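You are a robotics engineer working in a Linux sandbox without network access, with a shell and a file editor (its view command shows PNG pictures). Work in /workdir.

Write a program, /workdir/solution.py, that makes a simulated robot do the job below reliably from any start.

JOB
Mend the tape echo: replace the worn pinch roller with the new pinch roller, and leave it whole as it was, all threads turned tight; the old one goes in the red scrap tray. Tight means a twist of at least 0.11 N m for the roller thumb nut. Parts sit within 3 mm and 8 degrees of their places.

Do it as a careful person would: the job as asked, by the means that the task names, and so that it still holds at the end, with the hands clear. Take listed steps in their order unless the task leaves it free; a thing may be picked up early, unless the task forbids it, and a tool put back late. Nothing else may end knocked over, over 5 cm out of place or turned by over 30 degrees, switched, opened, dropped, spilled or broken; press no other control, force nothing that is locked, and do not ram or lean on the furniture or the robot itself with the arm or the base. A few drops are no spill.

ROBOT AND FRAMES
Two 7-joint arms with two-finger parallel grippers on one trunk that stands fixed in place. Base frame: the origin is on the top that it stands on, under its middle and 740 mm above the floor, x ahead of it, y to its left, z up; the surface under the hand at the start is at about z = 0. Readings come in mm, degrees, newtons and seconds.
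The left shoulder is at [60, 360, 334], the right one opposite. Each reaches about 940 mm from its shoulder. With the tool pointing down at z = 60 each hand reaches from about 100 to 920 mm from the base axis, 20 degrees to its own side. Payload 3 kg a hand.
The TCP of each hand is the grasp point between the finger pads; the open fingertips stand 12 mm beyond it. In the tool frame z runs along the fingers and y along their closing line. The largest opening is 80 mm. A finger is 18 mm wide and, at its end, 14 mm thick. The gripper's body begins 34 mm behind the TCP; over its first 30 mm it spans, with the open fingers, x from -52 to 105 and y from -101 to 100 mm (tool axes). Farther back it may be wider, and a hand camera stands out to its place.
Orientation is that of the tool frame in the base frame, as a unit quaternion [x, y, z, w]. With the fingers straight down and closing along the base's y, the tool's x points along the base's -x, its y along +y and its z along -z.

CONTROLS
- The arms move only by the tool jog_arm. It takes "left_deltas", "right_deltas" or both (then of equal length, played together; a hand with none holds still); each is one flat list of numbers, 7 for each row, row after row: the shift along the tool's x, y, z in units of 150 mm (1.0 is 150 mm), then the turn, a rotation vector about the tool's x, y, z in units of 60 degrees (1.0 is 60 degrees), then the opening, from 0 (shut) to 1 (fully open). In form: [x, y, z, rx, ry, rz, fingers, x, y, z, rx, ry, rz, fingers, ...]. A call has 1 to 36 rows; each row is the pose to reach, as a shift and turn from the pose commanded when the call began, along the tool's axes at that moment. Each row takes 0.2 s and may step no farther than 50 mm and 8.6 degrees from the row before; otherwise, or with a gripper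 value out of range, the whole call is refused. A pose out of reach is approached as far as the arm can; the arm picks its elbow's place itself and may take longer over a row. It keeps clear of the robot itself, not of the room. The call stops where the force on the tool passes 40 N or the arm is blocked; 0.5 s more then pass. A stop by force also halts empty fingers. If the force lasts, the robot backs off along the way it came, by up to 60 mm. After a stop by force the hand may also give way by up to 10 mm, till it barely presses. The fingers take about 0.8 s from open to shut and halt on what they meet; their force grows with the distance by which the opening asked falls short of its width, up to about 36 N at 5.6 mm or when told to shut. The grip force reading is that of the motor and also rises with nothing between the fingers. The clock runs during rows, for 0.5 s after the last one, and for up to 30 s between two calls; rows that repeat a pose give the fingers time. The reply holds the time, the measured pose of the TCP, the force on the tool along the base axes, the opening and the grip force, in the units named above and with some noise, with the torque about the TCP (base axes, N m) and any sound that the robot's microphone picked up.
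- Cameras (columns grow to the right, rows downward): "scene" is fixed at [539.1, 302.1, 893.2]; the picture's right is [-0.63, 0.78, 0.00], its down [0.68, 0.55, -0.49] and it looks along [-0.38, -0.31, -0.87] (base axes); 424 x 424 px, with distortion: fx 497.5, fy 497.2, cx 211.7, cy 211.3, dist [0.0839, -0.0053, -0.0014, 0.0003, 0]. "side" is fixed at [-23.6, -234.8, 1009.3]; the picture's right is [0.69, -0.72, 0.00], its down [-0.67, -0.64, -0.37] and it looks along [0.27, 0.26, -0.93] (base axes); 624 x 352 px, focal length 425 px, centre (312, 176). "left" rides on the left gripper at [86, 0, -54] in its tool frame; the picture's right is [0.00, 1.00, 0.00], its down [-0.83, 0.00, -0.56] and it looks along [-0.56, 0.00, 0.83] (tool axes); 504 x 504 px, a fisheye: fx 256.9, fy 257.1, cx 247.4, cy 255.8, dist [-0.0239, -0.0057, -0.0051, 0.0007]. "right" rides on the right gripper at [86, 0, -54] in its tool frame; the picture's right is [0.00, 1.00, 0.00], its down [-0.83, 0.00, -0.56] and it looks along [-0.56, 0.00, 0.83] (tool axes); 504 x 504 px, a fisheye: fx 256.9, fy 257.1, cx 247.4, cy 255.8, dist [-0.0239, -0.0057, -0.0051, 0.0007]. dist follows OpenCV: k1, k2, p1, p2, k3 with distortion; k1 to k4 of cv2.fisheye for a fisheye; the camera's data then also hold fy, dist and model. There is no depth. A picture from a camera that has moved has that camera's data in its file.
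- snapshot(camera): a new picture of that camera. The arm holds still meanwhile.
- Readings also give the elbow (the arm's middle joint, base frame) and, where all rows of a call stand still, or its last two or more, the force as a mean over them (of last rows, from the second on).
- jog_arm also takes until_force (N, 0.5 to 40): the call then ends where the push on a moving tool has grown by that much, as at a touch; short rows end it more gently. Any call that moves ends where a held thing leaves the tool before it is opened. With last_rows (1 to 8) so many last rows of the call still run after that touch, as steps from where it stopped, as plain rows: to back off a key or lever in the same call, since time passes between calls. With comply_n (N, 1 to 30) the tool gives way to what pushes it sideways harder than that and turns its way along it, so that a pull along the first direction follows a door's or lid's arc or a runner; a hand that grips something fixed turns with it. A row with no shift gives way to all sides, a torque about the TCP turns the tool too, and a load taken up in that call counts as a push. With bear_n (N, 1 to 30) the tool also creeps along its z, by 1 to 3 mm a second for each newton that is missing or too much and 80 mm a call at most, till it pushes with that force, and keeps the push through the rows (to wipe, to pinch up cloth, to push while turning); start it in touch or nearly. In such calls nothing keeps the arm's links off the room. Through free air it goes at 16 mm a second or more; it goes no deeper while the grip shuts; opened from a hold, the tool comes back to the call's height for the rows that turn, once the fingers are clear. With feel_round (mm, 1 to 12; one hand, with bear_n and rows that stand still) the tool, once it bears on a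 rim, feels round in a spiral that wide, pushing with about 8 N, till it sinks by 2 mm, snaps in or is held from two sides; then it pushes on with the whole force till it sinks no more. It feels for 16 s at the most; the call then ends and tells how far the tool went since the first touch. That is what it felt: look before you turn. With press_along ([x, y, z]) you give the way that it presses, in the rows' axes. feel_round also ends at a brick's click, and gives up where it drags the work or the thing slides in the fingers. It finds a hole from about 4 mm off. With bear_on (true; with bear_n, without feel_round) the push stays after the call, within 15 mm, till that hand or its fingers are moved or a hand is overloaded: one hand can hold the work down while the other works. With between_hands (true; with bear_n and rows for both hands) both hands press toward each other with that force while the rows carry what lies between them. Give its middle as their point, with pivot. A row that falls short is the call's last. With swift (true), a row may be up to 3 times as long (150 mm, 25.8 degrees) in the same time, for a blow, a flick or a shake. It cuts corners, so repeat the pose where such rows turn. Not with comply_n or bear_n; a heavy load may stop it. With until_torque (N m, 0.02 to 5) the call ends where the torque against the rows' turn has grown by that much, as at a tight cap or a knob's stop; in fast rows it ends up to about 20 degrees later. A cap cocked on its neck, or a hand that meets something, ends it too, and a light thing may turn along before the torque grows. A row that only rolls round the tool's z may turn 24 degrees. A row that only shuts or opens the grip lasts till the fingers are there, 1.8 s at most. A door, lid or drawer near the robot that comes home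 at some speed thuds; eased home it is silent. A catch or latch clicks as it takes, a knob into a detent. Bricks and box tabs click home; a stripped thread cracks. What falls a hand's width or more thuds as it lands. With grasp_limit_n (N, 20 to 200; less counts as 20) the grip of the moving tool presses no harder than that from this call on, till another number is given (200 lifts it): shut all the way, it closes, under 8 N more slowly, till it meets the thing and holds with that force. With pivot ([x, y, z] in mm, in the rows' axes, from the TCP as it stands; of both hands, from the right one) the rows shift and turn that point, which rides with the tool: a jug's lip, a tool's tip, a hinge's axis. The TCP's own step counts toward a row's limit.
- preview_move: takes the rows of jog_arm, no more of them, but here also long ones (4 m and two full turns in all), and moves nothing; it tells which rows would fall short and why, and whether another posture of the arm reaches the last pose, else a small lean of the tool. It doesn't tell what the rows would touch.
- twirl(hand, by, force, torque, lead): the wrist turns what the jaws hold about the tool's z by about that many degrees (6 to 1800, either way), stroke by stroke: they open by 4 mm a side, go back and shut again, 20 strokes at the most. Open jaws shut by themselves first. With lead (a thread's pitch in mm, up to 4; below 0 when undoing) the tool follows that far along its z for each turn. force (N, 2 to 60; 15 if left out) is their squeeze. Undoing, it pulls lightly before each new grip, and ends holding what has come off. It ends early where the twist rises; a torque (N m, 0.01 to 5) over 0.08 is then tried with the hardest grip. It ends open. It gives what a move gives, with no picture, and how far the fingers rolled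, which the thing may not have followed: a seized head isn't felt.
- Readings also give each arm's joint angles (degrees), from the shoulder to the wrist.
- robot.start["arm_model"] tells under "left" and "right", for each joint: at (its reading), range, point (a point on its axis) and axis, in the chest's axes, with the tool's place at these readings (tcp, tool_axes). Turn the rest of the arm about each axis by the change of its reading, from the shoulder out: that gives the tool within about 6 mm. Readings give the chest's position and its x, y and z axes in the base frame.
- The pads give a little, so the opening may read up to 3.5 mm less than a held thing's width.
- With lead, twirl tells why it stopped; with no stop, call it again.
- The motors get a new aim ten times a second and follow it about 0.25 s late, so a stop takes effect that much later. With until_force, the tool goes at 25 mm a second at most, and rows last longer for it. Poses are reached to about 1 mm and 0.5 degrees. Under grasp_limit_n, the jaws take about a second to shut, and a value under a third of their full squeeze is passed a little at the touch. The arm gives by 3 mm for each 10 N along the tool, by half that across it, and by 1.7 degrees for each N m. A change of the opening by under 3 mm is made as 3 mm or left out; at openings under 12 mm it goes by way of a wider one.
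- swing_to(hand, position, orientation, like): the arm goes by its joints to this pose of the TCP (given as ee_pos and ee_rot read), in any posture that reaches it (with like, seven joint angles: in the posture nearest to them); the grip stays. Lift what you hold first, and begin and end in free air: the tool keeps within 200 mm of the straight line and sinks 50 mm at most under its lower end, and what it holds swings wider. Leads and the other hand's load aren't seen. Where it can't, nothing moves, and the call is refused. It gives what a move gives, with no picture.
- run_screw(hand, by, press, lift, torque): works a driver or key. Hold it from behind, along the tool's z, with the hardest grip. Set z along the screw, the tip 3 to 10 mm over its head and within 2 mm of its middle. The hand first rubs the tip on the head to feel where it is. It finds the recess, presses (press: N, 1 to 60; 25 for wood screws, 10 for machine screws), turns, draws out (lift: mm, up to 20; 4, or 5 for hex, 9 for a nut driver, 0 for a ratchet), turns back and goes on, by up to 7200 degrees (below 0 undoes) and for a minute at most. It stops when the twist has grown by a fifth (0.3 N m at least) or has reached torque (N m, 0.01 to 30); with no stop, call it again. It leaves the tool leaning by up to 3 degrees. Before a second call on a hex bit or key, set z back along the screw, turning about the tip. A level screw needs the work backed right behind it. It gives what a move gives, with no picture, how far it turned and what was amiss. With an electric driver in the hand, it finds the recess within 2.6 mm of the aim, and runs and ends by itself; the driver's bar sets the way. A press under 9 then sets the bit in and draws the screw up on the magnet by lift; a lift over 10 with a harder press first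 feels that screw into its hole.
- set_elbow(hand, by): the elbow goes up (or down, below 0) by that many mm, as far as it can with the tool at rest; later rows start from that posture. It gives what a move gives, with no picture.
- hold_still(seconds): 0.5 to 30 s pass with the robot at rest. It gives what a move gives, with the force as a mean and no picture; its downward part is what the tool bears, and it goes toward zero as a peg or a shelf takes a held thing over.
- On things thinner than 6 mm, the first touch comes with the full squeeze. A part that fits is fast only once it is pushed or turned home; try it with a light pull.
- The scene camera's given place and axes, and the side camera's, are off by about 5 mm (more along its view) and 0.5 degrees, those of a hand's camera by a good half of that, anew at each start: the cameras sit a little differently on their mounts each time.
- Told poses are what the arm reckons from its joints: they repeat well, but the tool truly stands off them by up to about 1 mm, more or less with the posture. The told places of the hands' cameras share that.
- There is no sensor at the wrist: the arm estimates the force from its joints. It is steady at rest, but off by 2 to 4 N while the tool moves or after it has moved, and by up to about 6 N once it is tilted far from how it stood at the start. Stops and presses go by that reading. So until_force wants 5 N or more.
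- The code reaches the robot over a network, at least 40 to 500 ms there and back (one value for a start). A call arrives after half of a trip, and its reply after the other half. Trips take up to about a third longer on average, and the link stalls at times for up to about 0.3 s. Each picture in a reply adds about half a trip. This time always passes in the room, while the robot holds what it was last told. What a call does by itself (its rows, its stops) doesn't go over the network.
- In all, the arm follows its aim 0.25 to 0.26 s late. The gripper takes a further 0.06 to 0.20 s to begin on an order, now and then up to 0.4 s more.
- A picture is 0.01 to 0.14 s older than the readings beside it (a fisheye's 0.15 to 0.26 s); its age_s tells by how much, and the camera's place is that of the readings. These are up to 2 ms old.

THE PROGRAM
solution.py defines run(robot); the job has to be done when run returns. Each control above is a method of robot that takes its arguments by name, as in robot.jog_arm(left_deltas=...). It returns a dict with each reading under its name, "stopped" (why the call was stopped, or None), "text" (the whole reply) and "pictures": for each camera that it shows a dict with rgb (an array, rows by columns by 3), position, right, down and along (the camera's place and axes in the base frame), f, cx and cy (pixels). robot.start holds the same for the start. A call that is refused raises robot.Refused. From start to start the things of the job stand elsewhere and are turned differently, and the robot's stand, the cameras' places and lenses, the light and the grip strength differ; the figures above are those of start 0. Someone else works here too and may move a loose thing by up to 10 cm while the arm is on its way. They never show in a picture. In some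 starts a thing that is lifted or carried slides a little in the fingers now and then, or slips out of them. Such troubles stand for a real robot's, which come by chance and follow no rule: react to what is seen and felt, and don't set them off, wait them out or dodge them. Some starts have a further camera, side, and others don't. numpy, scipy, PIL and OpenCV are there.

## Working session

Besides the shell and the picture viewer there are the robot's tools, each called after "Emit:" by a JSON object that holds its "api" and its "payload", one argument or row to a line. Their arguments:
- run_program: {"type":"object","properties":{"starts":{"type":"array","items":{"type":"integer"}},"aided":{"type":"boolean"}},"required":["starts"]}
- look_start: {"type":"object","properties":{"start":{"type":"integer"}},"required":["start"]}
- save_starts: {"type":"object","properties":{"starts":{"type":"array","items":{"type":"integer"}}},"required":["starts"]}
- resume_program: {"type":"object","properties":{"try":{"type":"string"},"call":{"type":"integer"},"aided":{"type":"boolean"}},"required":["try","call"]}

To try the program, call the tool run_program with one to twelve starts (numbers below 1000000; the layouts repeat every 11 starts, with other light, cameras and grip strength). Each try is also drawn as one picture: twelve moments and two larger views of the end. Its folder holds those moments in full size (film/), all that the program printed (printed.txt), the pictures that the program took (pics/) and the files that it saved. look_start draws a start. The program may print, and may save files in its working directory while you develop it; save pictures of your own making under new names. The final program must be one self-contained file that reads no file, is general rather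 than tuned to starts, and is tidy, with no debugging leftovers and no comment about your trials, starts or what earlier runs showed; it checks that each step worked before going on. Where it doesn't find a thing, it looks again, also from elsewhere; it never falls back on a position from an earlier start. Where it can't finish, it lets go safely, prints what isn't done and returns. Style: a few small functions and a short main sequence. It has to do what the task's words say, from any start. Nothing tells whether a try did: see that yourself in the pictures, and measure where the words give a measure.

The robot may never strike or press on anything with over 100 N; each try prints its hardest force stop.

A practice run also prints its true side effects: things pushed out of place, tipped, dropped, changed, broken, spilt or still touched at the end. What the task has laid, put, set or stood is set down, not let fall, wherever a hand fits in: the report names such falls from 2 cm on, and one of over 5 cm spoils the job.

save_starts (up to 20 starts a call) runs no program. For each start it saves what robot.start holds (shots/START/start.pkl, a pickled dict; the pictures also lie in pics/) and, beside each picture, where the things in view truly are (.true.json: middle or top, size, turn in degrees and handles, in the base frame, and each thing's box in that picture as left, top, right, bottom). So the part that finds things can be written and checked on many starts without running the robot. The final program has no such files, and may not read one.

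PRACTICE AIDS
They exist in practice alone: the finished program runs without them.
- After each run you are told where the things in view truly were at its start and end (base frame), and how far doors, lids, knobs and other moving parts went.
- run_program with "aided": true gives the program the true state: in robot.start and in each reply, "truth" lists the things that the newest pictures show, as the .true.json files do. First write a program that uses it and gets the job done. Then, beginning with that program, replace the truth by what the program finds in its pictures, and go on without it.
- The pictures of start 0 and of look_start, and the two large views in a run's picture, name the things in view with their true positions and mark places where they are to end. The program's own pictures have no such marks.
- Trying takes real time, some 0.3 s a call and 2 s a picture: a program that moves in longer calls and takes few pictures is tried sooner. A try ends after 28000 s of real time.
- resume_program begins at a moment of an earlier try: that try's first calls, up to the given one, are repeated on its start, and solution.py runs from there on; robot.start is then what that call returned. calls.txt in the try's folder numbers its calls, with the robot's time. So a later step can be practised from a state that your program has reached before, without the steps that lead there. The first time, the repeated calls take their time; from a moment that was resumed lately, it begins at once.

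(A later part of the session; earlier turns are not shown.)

```bash
cd /workdir && ls && wc -l src/*.py && cat mk.sh && cat src/a_head.py src/b_things.py src/c_sight.py
```

```text
__pycache__
kin.py
lib0.py
mk.sh
pics
probe.py
runs
shots
solution.py
src
src_013
src_016
src_old
start0
tmp
viz.py
   68 src/a_head.py
   83 src/b_things.py
   68 src/c_sight.py
  140 src/d_arm.py
   82 src/e_bench.py
  130 src/f_find.py
  137 src/g_plan.py
  172 src/h_job.py
   78 src/y_dev.py
  958 total
#!/bin/bash
# usage: mk.sh dev|final [extra file]
cd /workdir
case $1 in
 dev) cat src/[a-h]_*.py src/y_dev.py $2 > solution.py;;
 final) cat src/[a-h]_*.py > solution.py;;
esac
python -m py_compile solution.py && wc -l solution.py
"""Replace the pinch roller of a tape echo.

Lengths are in mm and angles in degrees, in the base frame. A hand's pose is
[x, y, z, yaw, pitch]. A thing's place is [x, y, z, yaw, lean about x, lean about y],
where z is its foot's height before it leans about its middle.
The machine's origin lies under the roller's spindle, with x toward its back.
"""
from collections import namedtuple
from contextlib import suppress
from functools import partial

import cv2
import numpy as np
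from scipy.ndimage import maximum_filter1d
from scipy.spatial.transform import Rotation

DECK, COVER, SPINDLE_TOP, TRAY_FLOOR = 62, 72, 110, 4
LEAD, TIGHT = 1.0, 0.16
TRAVEL, PLAY = 145, 14
REST_POSTURE = [0, -42, 0, 112, 0, 110, 0]
UP = np.array([0, 0, 1.0])


class Trouble(Exception):
    """A step did not work."""


def wrapped(angle, period=360):
    return (angle + period / 2) % period - period / 2


def apart(a, b):
    return np.hypot(a[..., 0] - b[..., 0], a[..., 1] - b[..., 1])


def excess(amount):
    return np.maximum(0, amount) ** 2


def lattice(*values):
    return np.stack(np.meshgrid(*values, indexing="ij"), -1).reshape(-1, len(values)).astype(float)


def raised(pose, z):
    return np.array([*pose[:2], z, *pose[3:]])


def tool_axes(pose):
    """The fingers point down, leaning toward the heading yaw by pitch; the camera trails."""
    return Rotation.from_euler("ZY", pose[..., 3:] * [1, -1] + [0, 180], degrees=True)


def attitude(place):
    lean = Rotation.from_rotvec(place[..., [4, 5, 5]] * [1, 1, 0], degrees=True)
    return lean * Rotation.from_rotvec(place[..., 3:4] * UP, degrees=True)


def leaning(place):
    return np.hypot(place[..., 4], place[..., 5])


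def beside(place, x, y, z):
    """The place at x, y in the frame of an upright thing, at the height z."""
    return np.array([*(place[:2] + attitude(place).apply([x, y, 0])[:2]), z, place[3], 0, 0])


def middle(thing, place):
    return place[..., :3] + thing.height / 2 * UP


# ---------------------------------------------------------------- the things

# red over green, green over blue, and lightness against the surroundings
GREEN, RED, BRASS, RUST = (-0.65, 0.62, 0), (0.95, 0.1, 0), (0.33, 0.88, 0.1), (0.52, 0.76, 0)
BLACK, STEEL, WHITE = (0.05, 0.05, -0.25), (0.05, 0.25, 0.1), (0.08, 0.25, 0.2)


class Thing:
    """Boxes (x0, x1, y0, y1, top) that it fills, and a sketch of its edges. A part also has a
    width in the fingers, the TCP's height over its foot, and its foot's height on the machine."""

    def __init__(self, name, boxes, sketch=(), width=0, grip=0, seat=0, round=False):
        self.name, self.boxes, self.sketch = name, np.array(boxes), np.array([row for rows in sketch for row in rows])
        self.width, self.grip, self.seat, self.round = width, grip, seat, round
        self.height, self.size = self.boxes[:, 4].max(), 1.5 * np.abs(self.boxes[:, :4]).max()


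def polyline(*corners):
    return np.vstack([np.linspace(a, b, 7, endpoint=False) for a, b in zip(corners, corners[1:])] + [corners[-1]])


def oblong(x0, x1, y0, y1):
    return polyline((x0, y0, 0), (x1, y0, 0), (x1, y1, 0), (x0, y1, 0), (x0, y0, 0))


def circle(radius, count=24):
    angles = np.linspace(0, 2 * np.pi, count + 1)
    return radius / np.cos(np.pi / count) * np.c_[np.cos(angles), np.sin(angles), 0 * angles]


def strokes(line, colour, face, wall=0):
    """For each piece of an edge: its ends, a spot farther in, the normals of its two faces, the spot's colour."""
    a, b = line[:-1], line[1:]
    spots = 0.36 * (a + b) + 0.28 * a.mean(axis=0)
    return np.stack(np.broadcast_arrays(a, b, spots, wall * np.cross(b - a, UP), face, colour), axis=1)


def prism(outline, foot, top, colour):
    return np.vstack([strokes(outline + z * UP, colour, up * UP, top - foot) for z, up in {foot: -1, top: 1}.items()])


def cuboid(x, y, top, colour):
    corners = np.array([(x, y, 0), (-x, y, 0), (-x, -y, 0), (x, -y, 0)])
    walls = [strokes(polyline(a, b, b + top * UP, a + top * UP, a), colour, a + b) for a, b in zip(corners, np.roll(corners, 1, 0))]
    return np.vstack([*walls, *(strokes(oblong(-x, x, -y, y) + z * UP, colour, up * UP) for z, up in ((0, -1), (top, 1)))])


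def disc(name, radius, height, colour, hubs, **handling):
    """A disc is sketched as seen from x, with the two flanks of its wall."""
    flanks = np.vstack([strokes(polyline((0, y, 0), (0, y, height)), colour, (1, 0, 0)) for y in (-radius, radius)])
    flanks[:, 2] = flanks[:, 2] * [0, 0.6, 1] + [0.8 * radius, 0, 0]
    rings = [strokes(line + z * UP, tone, up * UP) for z, up in ((0, -1), (height, 1))
             for line, tone in [(circle(3.3, 8), BLACK)] + [(circle(hub, 12), BRASS) for hub in hubs]]
    sketch = [prism(circle(radius), 0, height, colour), flanks, *rings]
    return Thing(name, [(*0.9 * radius * np.array([-1, 1, -1, 1]), height)], sketch, round=True, **handling)


NUT = disc("thumb nut", 13, 12, STEEL, [], width=24, grip=13.5, seat=101)
WASHER = disc("washer", 14, 8, WHITE, [], width=26, grip=13.5, seat=92)
WORN = disc("worn roller", 18.5, 16, RUST, [9], width=37, grip=14, seat=76)
NEW = disc("new roller", 18.5, 16, BLACK, [9], width=37, grip=14, seat=76)
HOOD = Thing("hood", [(-38, 38, -46, 46, 61), (-10, 10, -10, 10, 76)],
             [cuboid(37, 45, 59, GREEN), strokes(circle(10.5, 40) + 75 * UP, BLACK, UP)],
             width=22, grip=75, seat=DECK)
MACHINE = Thing("tape echo",
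                [(-65, 121, -73, 202, DECK), (59, 107, -14, 184, COVER), (-27, 39, -42, 42, 68), (-80, -60, 35, 155, 45),
                 (0, 17, 66, 180, 80), (33, 39, 57, 63, 80), (33, 39, 183, 189, 80), (22, 28, -3, 3, 95),
                 (-6, 6, -6, 6, NEW.seat), (-3, 3, -3, 3, SPINDLE_TOP)],
                [prism(oblong(-65, 121, -73, 202), DECK, DECK, STEEL), prism(oblong(-59, 115, -67, 196), DECK, DECK, STEEL),
                 prism(oblong(59, 106.5, -14, 183.5), DECK, COVER, RUST), prism(oblong(-26.5, 39, -41.5, 41.5), DECK, 68, STEEL)])
TRAY = Thing("tray", [(-51, 51, -51, 51, TRAY_FLOOR), (50, 55, -55, 55, 35), (-55, -50, -55, 55, 35),
                      (-55, 55, 50, 55, 35), (-55, 55, -55, -50, 35)],
             [prism(oblong(-55, 55, -55, 55), 0, 34, RED), prism(oblong(-51, 51, -51, 51), 34, TRAY_FLOOR, RED)])
LEAFLET = Thing("leaflet", [(0.73 * (top - 30), 210, -212, 212, top) for top in range(30, 271, 30)],
                [strokes(polyline((193, -210, 265), (0, -210, 0), (0, 0, 0), (0, 210, 0), (193, 210, 265)), WHITE, UP)])
PAD = polyline((-8.5, 41.4, -9.8), (-8.5, 49, -9.8), (-8.5, 49, 4.3), (10.3, 49, 4.3), (10.3, 41.4, 4.3))
PADS = Thing("open finger pads", [(0, 0, 0, 0, 0)], [strokes(PAD * [1, side, 1], BLACK, (-1, 0, 0)) for side in (1, -1)])
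TRUNK = Thing("trunk", [(-120, 64, -25, 25, 107), (-45, 45, -45, 45, 50), (-80, 20, -22, 22, 900)])
ARM_BASE = Thing("arm base", [(-100, 75, -100, 100, 80), (-70, 70, -70, 70, 420)])
CLUTTER = Thing("piece of something else", [(-15, 15, -15, 15, 100)])
ON_COVER = {NUT: 15, WASHER: 75, WORN: 145, NEW: 145}


# ---------------------------------------------------------------- seeing

def blur(image, sigma):
    return cv2.GaussianBlur(image, (0, 0), sigma)


class View:
    """A hand camera's picture as maps of edge direction and of colour, both freed of the lighting."""

    def __init__(self, picture, shift):
        self.lens, self.eye = picture, picture["position"] + shift
        self.axes = np.array([picture["right"], picture["down"], picture["along"]])
        rgb = blur(picture["rgb"].astype(np.float32), 1)
        dx, dy = cv2.Sobel(rgb, -1, 1, 0), cv2.Sobel(rgb, -1, 0, 1)
        xx, yy, xy = (dx * dx).sum(axis=2), (dy * dy).sum(axis=2), (dx * dy).sum(axis=2)
        usual = cv2.dilate(xx + yy, np.ones((3, 3))) + 3 * np.median((xx + yy)[100:400, 100:400])
        self.edges = np.dstack([(xx - yy) / usual, 2 * xy / usual])
        white_gripper = np.median(rgb[460:490, 200:300], axis=(0, 1))
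        levels = np.log(rgb * white_gripper.mean() / white_gripper + 4)
        tint, light = -np.diff(levels, axis=2), levels.mean(axis=2)
        self.colours = np.dstack([tint / np.sqrt((tint ** 2).sum(axis=2, keepdims=True) + 0.1),
                                  0.3 * np.tanh(2 * (light - blur(light, 20)))])

    def pixels(self, points):
        x, y, z = np.moveaxis(np.float32((points - self.eye) @ self.axes.T), -1, 0)
        lens, r = self.lens, np.hypot(x, y) + 1e-6
        angle = np.arctan2(r, z)
        scale = angle * np.polyval(np.float32([*lens["dist"][::-1], 1]), angle ** 2) / r
        return np.float32(np.stack([lens["f"] * x * scale + lens["cx"], lens["fy"] * y * scale + lens["cy"]], -1))

    def colours_at(self, points):
        return cv2.remap(self.colours, self.pixels(points), None, cv2.INTER_LINEAR, borderValue=(9, 9, 9))

    def likeness(self, thing, places, sigma):
        """For each place, how well the edges and colours of the thing would fit the picture."""
        turn, middles = attitude(places), middle(thing, places)
        if thing.round:
            x, y, _ = turn.inv().apply(self.eye - middles).T
            turn = turn * Rotation.from_rotvec(np.arctan2(y, x)[:, None] * UP)
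        axes, eyes = turn.as_matrix(), turn.inv().apply(self.eye - middles)
        points = thing.sketch[:, :3] - thing.height / 2 * UP
        wall, face = (eyes @ thing.sketch[:, k].T > np.sum(points[:, 0] * thing.sketch[:, k], axis=1) for k in (3, 4))
        a, b, spots = (points[:, k] @ axes.transpose(0, 2, 1) + middles[:, None] for k in range(3))
        a, b = self.pixels(a), self.pixels(b)
        edges = cv2.remap(blur(self.edges, sigma), (a + b) / 2, None, cv2.INTER_LINEAR) * np.hypot(1, sigma / 1.2)
        x, y = np.moveaxis(b - a, -1, 0)
        length = np.hypot(x, y) + 1e-6
        cos, sin, weights = (y * y - x * x) / length ** 2, -2 * x * y / length ** 2, (wall | face) * np.minimum(length, 4) + 1e-9
        weights *= 1.01 - sum(term * np.average(term, 1, weights, keepdims=True) for term in (cos, sin))
        alike = np.exp(-((self.colours_at(spots) - thing.sketch[:, 5]) ** 2).sum(axis=2) / 0.2)
        return np.average(edges[..., 0] * cos + edges[..., 1] * sin, 1, weights) + 0.5 * np.average(alike, 1, face + 1e-9)


def match(views, thing, seeds, spread, doubt=lambda places: 0, agreeing=2):
    """Climb from the best seeds to the score and place that two of the views agree on most."""
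    def scores(places, sigma):
        batches = np.array_split(places, len(places) // 3000 + 1)
        each = [np.concatenate([view.likeness(thing, batch, sigma) for batch in batches]) for view in views]
        return np.sort(each, axis=0)[-agreeing:].mean(axis=0) - doubt(places)

    best, chance = seeds[np.argsort(-scores(seeds, 2))[:16]], np.random.default_rng(0)
    for sigma, size in zip((2, 2, 1, 1, 1, 0.5, 0.5, 0.5, 0.5, 0.5), 0.73 ** np.arange(10)):
        tries = np.concatenate([[best], best + size * chance.normal(size=(40, *best.shape)) * spread])
        found = scores(tries.reshape(-1, 6), sigma).reshape(len(tries), -1)
        best = tries[found.argmax(axis=0), np.arange(len(best))]
    return found.max(), best[found.max(axis=0).argmax()]
```

```bash
cd /workdir && cat src/d_arm.py src/e_bench.py src/f_find.py
```

```text
# ---------------------------------------------------------------- the arms

def filled(way, step, turn):
    """The poses after the first, with more between them so that no step is too long."""
    poses = []
    for a, b in zip(way, way[1:]):
        count = max(1, np.linalg.norm((b - a)[:3]) / step, np.linalg.norm((b - a)[3:]) / turn)
        poses += list(np.linspace(a, b, int(np.ceil(count)) + 1)[1:])
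    return poses


class Arm:
    def __init__(self, robot, side):
        model = robot.start["arm_model"][side]
        self.robot, self.side, self.reply = robot, side, robot.start
        self.shoulder = np.add(robot.start["chest position"], model["point"][0])
        self.roll_sign = -np.sign(np.dot(model["axis"][6], model["tool_axes"][2]))
        self.roll_range = model["range"][6]
        self.opening, self.resting, self.heard, self.camera_shift = 80, False, "", np.zeros(3)
        self.take_reading()

    def read(self, name):
        return np.asarray(self.reply[f"{self.side}_{name}"], float)

    def bearing(self, place):
        return np.degrees(np.arctan2(place[1] - self.shoulder[1], place[0] - self.shoulder[0]))

    def take_reading(self):
        """Go on from the measured pose; the wrist joint tells the yaw's whole turns."""
        place, self.axes = self.read("ee_pos"), Rotation.from_quat(self.read("ee_rot"))
        x, y, _ = self.axes.as_matrix().T
        about = self.bearing(place) + self.roll_sign * self.read("joint angles")[6]
        yaw = about + wrapped(np.degrees(np.arctan2(-y[0], y[1])) - about)
        self.pose = np.array([*place, yaw, -np.degrees(np.arcsin(x[2]))])

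    def rows(self, poses):
        rows, last = [], np.zeros(3)
        for pose in poses:
            turn = (self.axes.inv() * tool_axes(pose)).as_rotvec(degrees=True)
            if np.linalg.norm(turn - last) > 180:
                turn *= 1 - 360 / np.linalg.norm(turn)
            shift, last = self.axes.inv().apply(pose[:3] - self.pose[:3]), turn
            rows += [*shift / 150, *turn / 60, self.opening / 80]
        return {f"{self.side}_deltas": [float(v) for v in rows]}

    def call(self, control, **arguments):
        self.reply = getattr(self.robot, control)(**arguments)
        self.resting = False
        self.heard += str(self.reply.get("heard", ""))
        self.take_reading()
        return self.reply["stopped"] or ""

    def follow(self, way, step=25, **options):
        """Move through the poses; False if the hand was stopped or fell short."""
        poses = filled([self.pose, *way], step, 7.5)
        for i in range(0, len(poses), 22):
            batch = poses[i:i + 22]
            stopped = self.call("jog_arm", **self.rows(batch), **options)
            if stopped or np.linalg.norm(self.pose[:3] - batch[-1][:3]) > 5:
                return False
            self.pose = (self.pose + batch[-1]) / 2
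            self.axes = Rotation.concatenate([self.axes, tool_axes(batch[-1])]).mean()
        return True

    def lower(self, pose, step=5, force=12):
        """Feel the way to a pose; False if the hand met something. An early stop may be false."""
        for _ in range(2):
            if self.follow([pose], step, until_force=force):
                return True
            if "changed by" not in (self.reply["stopped"] or "") or self.pose[2] < pose[2] + 8:
                break
        return False

    def press(self, force, **options):
        """Bear down, then ease off: under load the hand would spring on as it opens."""
        self.call("jog_arm", **self.rows([self.pose] * 8), bear_n=force, **options)
        if self.read("finger_force") > 10:
            self.call("jog_arm", **self.rows([self.pose] * 10), bear_n=2, comply_n=3)

    def grip(self, opening):
        self.opening = opening
        self.follow([self.pose, self.pose])

    def holds(self, part):
        least = 0.7 if part is HOOD else part.width - 4
        return self.opening == 0 and self.read("finger_force") > 10 and least < self.read("opening") < part.width + 2.5

    def can_follow(self, way):
        poses = filled([self.pose, *way], 30, 10)
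        poses = poses[::-(len(poses) // 36 + 1)][::-1]
        return "short" not in self.robot.preview_move(**self.rows(poses))["text"]

    def strain(self, poses):
        """0 for an easy pose, growing toward the ends of the reach and the wrist's roll."""
        along = tool_axes(poses).apply(UP)
        wrist = poses[:, :3] - 207 * along - self.shoulder
        depth = np.sum(wrist * along, axis=1)
        span = np.hypot(np.linalg.norm(wrist - depth[:, None] * along, axis=1) - 88, depth)
        roll = self.roll_sign * (poses[:, 3] - self.bearing(poses[0]))
        spare = np.minimum(roll - self.roll_range[0], self.roll_range[1] - roll)
        return excess((330 - span) / 80) + excess((span - 630) / 65) + excess((40 - spare) / 25)

    def across(self, start, goal):
        """Closely spaced poses from start to goal, bent round the arm's own base."""
        poses = np.array([start, *filled([start, goal], 20, 7)])
        offset = poses[:, :2] - self.shoulder[:2]
        radius = np.linalg.norm(offset, axis=1)
        least = np.linspace(min(radius[0], 340), min(radius[-1], 340), len(poses))
        poses[:, :2] += offset * np.maximum(0, least / radius - 1)[:, None]
        return poses

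    def lift_elbow(self):
        """The elbow wanders sideways over many moves, toward the walls and the trunk."""
        with suppress(self.robot.Refused):
            self.call("set_elbow", hand=self.side, by=300)

    def rest(self):
        """Stand high in front of the own shoulder, out of the other arm's way."""
        home = np.array([340, 1.08 * self.shoulder[1], 620, 0, 0])
        for share in 0, 0.3, 0.3, 0.5, 0.5, 0.5:
            if self.resting:
                return
            self.follow([raised(self.pose, max(self.pose[2], 340))])
            if share:
                self.follow([self.pose + share * (raised(home, 400) - self.pose)])
            with suppress(self.robot.Refused):
                self.call("swing_to", hand=self.side, position=home[:3].tolist(), orientation=[0, 1, 0, 0], like=REST_POSTURE)
                self.resting = True

    def look(self):
        return View(self.robot.snapshot(camera=self.side)["pictures"][self.side], self.axes.apply(self.camera_shift))

    def calibrate(self):
        """At rest, learn from the open fingers in its picture how the camera sits on its mount."""
        tcp = np.array([*self.pose[:4], 0, 0])
        seeds = tcp + lattice(*[np.arange(-9, 10, 1.5)] * 3, [0], [0], [0])
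        _, seen = match([self.look()], PADS, seeds, [1.5, 1.5, 1.5, 0, 0, 0])
        self.camera_shift = self.axes.inv().apply((tcp - seen)[:3])


# ---------------------------------------------------------------- what is known of the table

class Bench:
    def __init__(self, robot):
        self.robot, self.arms = robot, [Arm(robot, "left"), Arm(robot, "right")]
        self.places, self.misses = {}, []
        self.fixtures = [(TRUNK, np.zeros(6))] + [(ARM_BASE, np.r_[arm.shoulder[:2], 0, 0, 0, 0]) for arm in self.arms]

    def gaps(self, points, but):
        """For each box near the points: the height of its top, and how far beside it each point lies."""
        low, high = points.reshape(-1, 3).min(axis=0), points.reshape(-1, 3).max(axis=0)
        for thing, place in [*self.places.items(), *self.fixtures]:
            if thing is not but and apart(place, np.clip(place[:3], low, high)) < thing.size + 30:
                local = (points - place[:3]) @ attitude(beside(place, 0, 0, 0)).as_matrix()
                foot = place[2] + thing.size / 3 * (leaning(place) > 8)
                for x0, x1, y0, y1, top in thing.boxes:
                    yield foot + top, apart(local, np.clip(local[..., :2], (x0, y0), (x1, y1)))

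    def clearance(self, points, but=None, floor=0):
        """How far each point is from all that stands higher than the floor."""
        room = np.full(points.shape[:-1], 999.0)
        for top, gap in self.gaps(points, but):
            if top > floor + 1:
                room = np.minimum(room, np.hypot(gap, np.maximum(0, points[..., 2] - top)))
        return room

    def heights(self, points, but, margin=0, limit=99):
        """How high the things stand within a margin round each point."""
        heights = np.zeros(points.shape[:-1])
        for top, gap in self.gaps(points, but):
            if top < limit:
                heights[(gap <= margin) & (heights < top)] = top
        return heights

    def seat(self, part):
        return beside(self.places[MACHINE], 6 if part is HOOD else 0, 0, part.seat)

    def on_cover(self, part):
        return beside(self.places[MACHINE], 83, ON_COVER[part], COVER)

    def on_spindle(self, place):
        return apart(place, self.places[MACHINE]) < 14 and place[2] > DECK - 5

    def make_way_for(self, arm):
        for other in self.arms:
            if other is not arm:
                other.rest()


def hand_points(poses, opening, held=None):
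    """For each pose, points on the fingers, the body, its two attachments, the wrist and the load."""
    pad = opening / 2
    load = [] if held is None else [held.width / 2] if held.round else [20, 40, 60]
    points = np.vstack([
        lattice([-9, -3, 3, 9], np.outer([-1, 1], pad + np.array([1, 7, 14])).ravel(), [11]),
        lattice([-9, 9], [-pad - 14, pad + 14], [0]),
        lattice([-10, 10], [-pad - 21, pad + 21], [-15]), lattice([-11, 11], [-pad - 28, pad + 28], [-25]),
        lattice([-22, 22], np.linspace(-101, 101, 13), [-34, -50, -70, -110]),
        lattice([-52], [-16, 0, 16], [-42, -54, -66, -80]), lattice([-37], [-16, 16], [-42]),
        lattice([50, 70, 88, 105], [-14, 14], [-49, -64, -78]),
        *[circle(radius, 16) + z * UP for radius, z in [(48, -110), (62, -170), (62, -240)]],
        *[circle(radius, 16) + held.grip * UP for radius in load]])
    return points @ tool_axes(poses).as_matrix().transpose(0, 2, 1) + poses[:, None, :3]


def way_between(bench, arm, start, goal, held=None):
    """Poses from over the start to over the goal: high when empty, low with a load."""
    poses = arm.across(start, goal)
    points = hand_points(poses, arm.opening, held)
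    needed = poses[:, 2] + (bench.heights(points, held, PLAY, limit=300) + PLAY - points[..., 2]).max(axis=1)
    poses[:, 2] = np.maximum(maximum_filter1d(needed, 3), held.grip + 24 if held else np.maximum(poses[:, 2], TRAVEL))
    poses[0, 2] = max(poses[0, 2], start[2])
    return list(poses)


def travel(bench, arm, goal, held=None):
    """Go over everything in the way, to stand over the goal."""
    bench.make_way_for(arm)
    way = way_between(bench, arm, arm.pose, goal, held)
    return arm.follow(way[:1], step=15) and arm.follow(way[1:])


# ---------------------------------------------------------------- finding things

def views_over_table(bench):
    left, right = bench.arms
    for arm, x, y in (left, 390, 300), (left, 390, 0), (right, 390, -300), (right, 260, -60), (right, 460, -520), (left, 280, 130):
        bench.make_way_for(arm)
        if arm.follow([raised(arm.pose, max(arm.pose[2], 400)), np.array([x, y, 400, 0, -20])], step=40):
            yield arm.look()


def views_round(bench, place):
    """Views of a place from as many sides as the arms can reach, and then of the whole table."""
    for arm in sorted(bench.arms, key=lambda arm: arm.resting):
        frame = np.array([*place[:3], arm.bearing(place), 0, 0])
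        bench.make_way_for(arm)
        for x, y in (60, 70), (60, -70), (150, 0), (-60, 0):
            pose = np.array([*beside(frame, x, y, 200)[:4], -20])
            if arm.can_follow(way_between(bench, arm, arm.pose, pose)) and travel(bench, arm, pose):
                yield arm.look()
    yield from views_over_table(bench)


def recognise(thing, views, further, best_guess):
    """Take further views until the best guess is convincing; with more views, a weaker one will do."""
    while True:
        if len(views) > 2:
            score, place = best_guess()
            if score > max(0.68 - 0.04 * len(views), 0.42):
                return place
        views.append(next(further, None))
        if views[-1] is None:
            raise Trouble(f"the {thing.name} is nowhere to be seen")


def dropped(bench, thing, places):
    """The heights at which the places would come to rest on what is under them."""
    points = (thing.sketch[::4, 0] - thing.height / 2 * UP) @ attitude(places).as_matrix().transpose(0, 2, 1)
    return (bench.heights(places[:, None, :3] + points, thing, limit=SPINDLE_TOP) - points[..., 2]).max(axis=1) - thing.height / 2


def strewn(bench, thing, about, reach, leans, count):
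    """Random places round about, where the thing would rest leaning by one of the angles."""
    chance = np.random.default_rng(0)
    places = about * [1, 1, 0, 1, 0, 0] + chance.normal(size=(count, 6)) * [reach, reach, 0, 10 if thing is MACHINE else 90, 0, 0]
    axes = np.radians(places[:, 3] + 90 * chance.integers(4, size=count))
    places[:, 4:] = chance.choice(leans, (count, 1)) * np.c_[np.cos(axes), np.sin(axes)]
    places[:, 2] = dropped(bench, thing, places) * bool(thing.width)
    return places


def doubts(bench, part, places):
    """What speaks against each place of a part. On the spindle no disc leans, and the washer looks like the nut."""
    middles, leaflet = middle(part, places), bench.places[LEAFLET]
    x, y, _ = attitude(leaflet).inv().apply(middles - leaflet[:3]).T
    printed = (x > 0) & (abs(y) < 215)
    far = np.maximum(0, apart(places, bench.places[part]) - 100) / 1500
    unsupported = np.maximum(0, abs(places[:, 2] - dropped(bench, part, places)) - 3) / 40
    missed = sum(cost * (apart(places, pose) < 12) for cost, pose in bench.misses)
    mistaken = (apart(places, bench.places[MACHINE]) < 14) * ((leaning(places) > 8) + 0.15 * (part is NUT))
    taken = sum(np.linalg.norm(middles - middle(other, at), axis=1) < 9
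                for other, at in bench.places.items() if other.round and other is not part)
    return printed + far + unsupported + missed + part.round * (taken + mistaken)


def best_guess(bench, views, thing):
    """The likeliest place round the last known one; then the way of lying there that suits all views best."""
    about, reach, doubt = bench.places[thing], 40 * len(views), partial(doubts, bench, thing)
    if not thing.width:
        return match(views, thing, strewn(bench, thing, about, reach, [0], 30000), [4, 4, 0, 2, 0, 0])
    leans = [0, 15, 30, 60, 90] if thing.round else [0, 15, 90, 150]
    level, free = [2, 2, 0, 4, 0, 0], [2, 2, 2, 4, 5, 5]
    _, near = match(views, thing, strewn(bench, thing, about, reach, [0, 0, *leans], 60000), free, doubt)
    guesses = [match(views, thing, strewn(bench, thing, near, 8, [lean], 3000), free if lean else level, doubt, len(views))
               for lean in leans]
    _, place = max(guesses, key=lambda guess: guess[0] - 0.06 * (leaning(guess[1]) > 0))
    return match(views, thing, place[None], np.zeros(6), doubt)


def search(bench, lost):
    """Look from several sides for a thing that has gone astray, maybe along with the machine under it."""
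    views, further = [], views_round(bench, bench.places[lost])
    for thing in [MACHINE, lost] if bench.heights(bench.places[lost][None, :3], lost)[0] >= DECK else [lost]:
        place, yaw = recognise(thing, views, further, lambda: best_guess(bench, views, thing)), bench.places[thing][3]
        bench.places[thing] = np.r_[place[:3], yaw + wrapped(place[3] - yaw, 180), place[4:]]


def find(bench, arm, thing):
    """See where exactly a thing is, from where the hand stands; search if it isn't there."""
    place, span = bench.places[thing], range(-12, 13, 2)
    turn, lean = 0 if thing.round else 1.5, 3 if leaning(place) else 0
    seeds = place + lattice(span, span, [0], turn * np.arange(-4, 5, 2) if turn else [0], [0], [0])
    score, place = match([arm.look()], thing, seeds, [1.5, 1.5, 0, turn, lean, lean])
    if score > 0.42:
        bench.places[thing] = place
    else:
        search(bench, thing)
    return bench.places[thing]


def clutter(bench, views):
    """Places on a grid where no known thing stands, yet no view shows the table's colour, the commonest one."""
    grid = lattice(np.arange(-10, 740, 10), np.arange(-800, 790, 10), [0]).reshape(75, -1, 3)
    covered = bench.clearance(grid) > 30
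    for view in views:
        tints = view.colours_at(grid)[..., :2]
        some = tints[5:55:2, 25:-25:2].reshape(-1, 2)
        table = some[(apart(some[:, None], some) < 0.12).sum(axis=1).argmax()]
        covered &= apart(tints, table) > 0.25
    return [np.r_[point, 0, 0, 0] for point in grid[1::3, 1::3][blur(np.float32(covered), 1)[1::3, 1::3] > 0.3]]


def survey(bench):
    """Find all that matters from high above. The hood shows where the machine is."""
    for arm in bench.arms:
        arm.rest()
        arm.calibrate()
    further = views_over_table(bench)
    views = [next(further) for _ in range(3)]

    def locate(thing, seeds):
        bench.places[thing] = recognise(thing, views, further, lambda: match(views, thing, seeds, [4, 4, 0, 3, 0, 0]))

    for thing, z, step, yaws in ((HOOD, DECK, 12, range(-90, 90, 15)), (TRAY, 0, 12, range(0, 90, 15)),
                                 (NEW, 0, 5, [0]), (LEAFLET, 0, 12, range(-90, 91, 6))):
        locate(thing, lattice(range(40, 700, step), range(-700, 700, step), [z], yaws, [0], [0]))
    locate(MACHINE, np.array([beside(bench.places[HOOD] + [0, 0, 0, turn, 0, 0], -6, 0, 0) for turn in (0, 180)]))
    bench.places.update({part: bench.seat(part) for part in (HOOD, NUT, WASHER, WORN)})
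    bench.fixtures += [(CLUTTER, place) for place in clutter(bench, views)]
```

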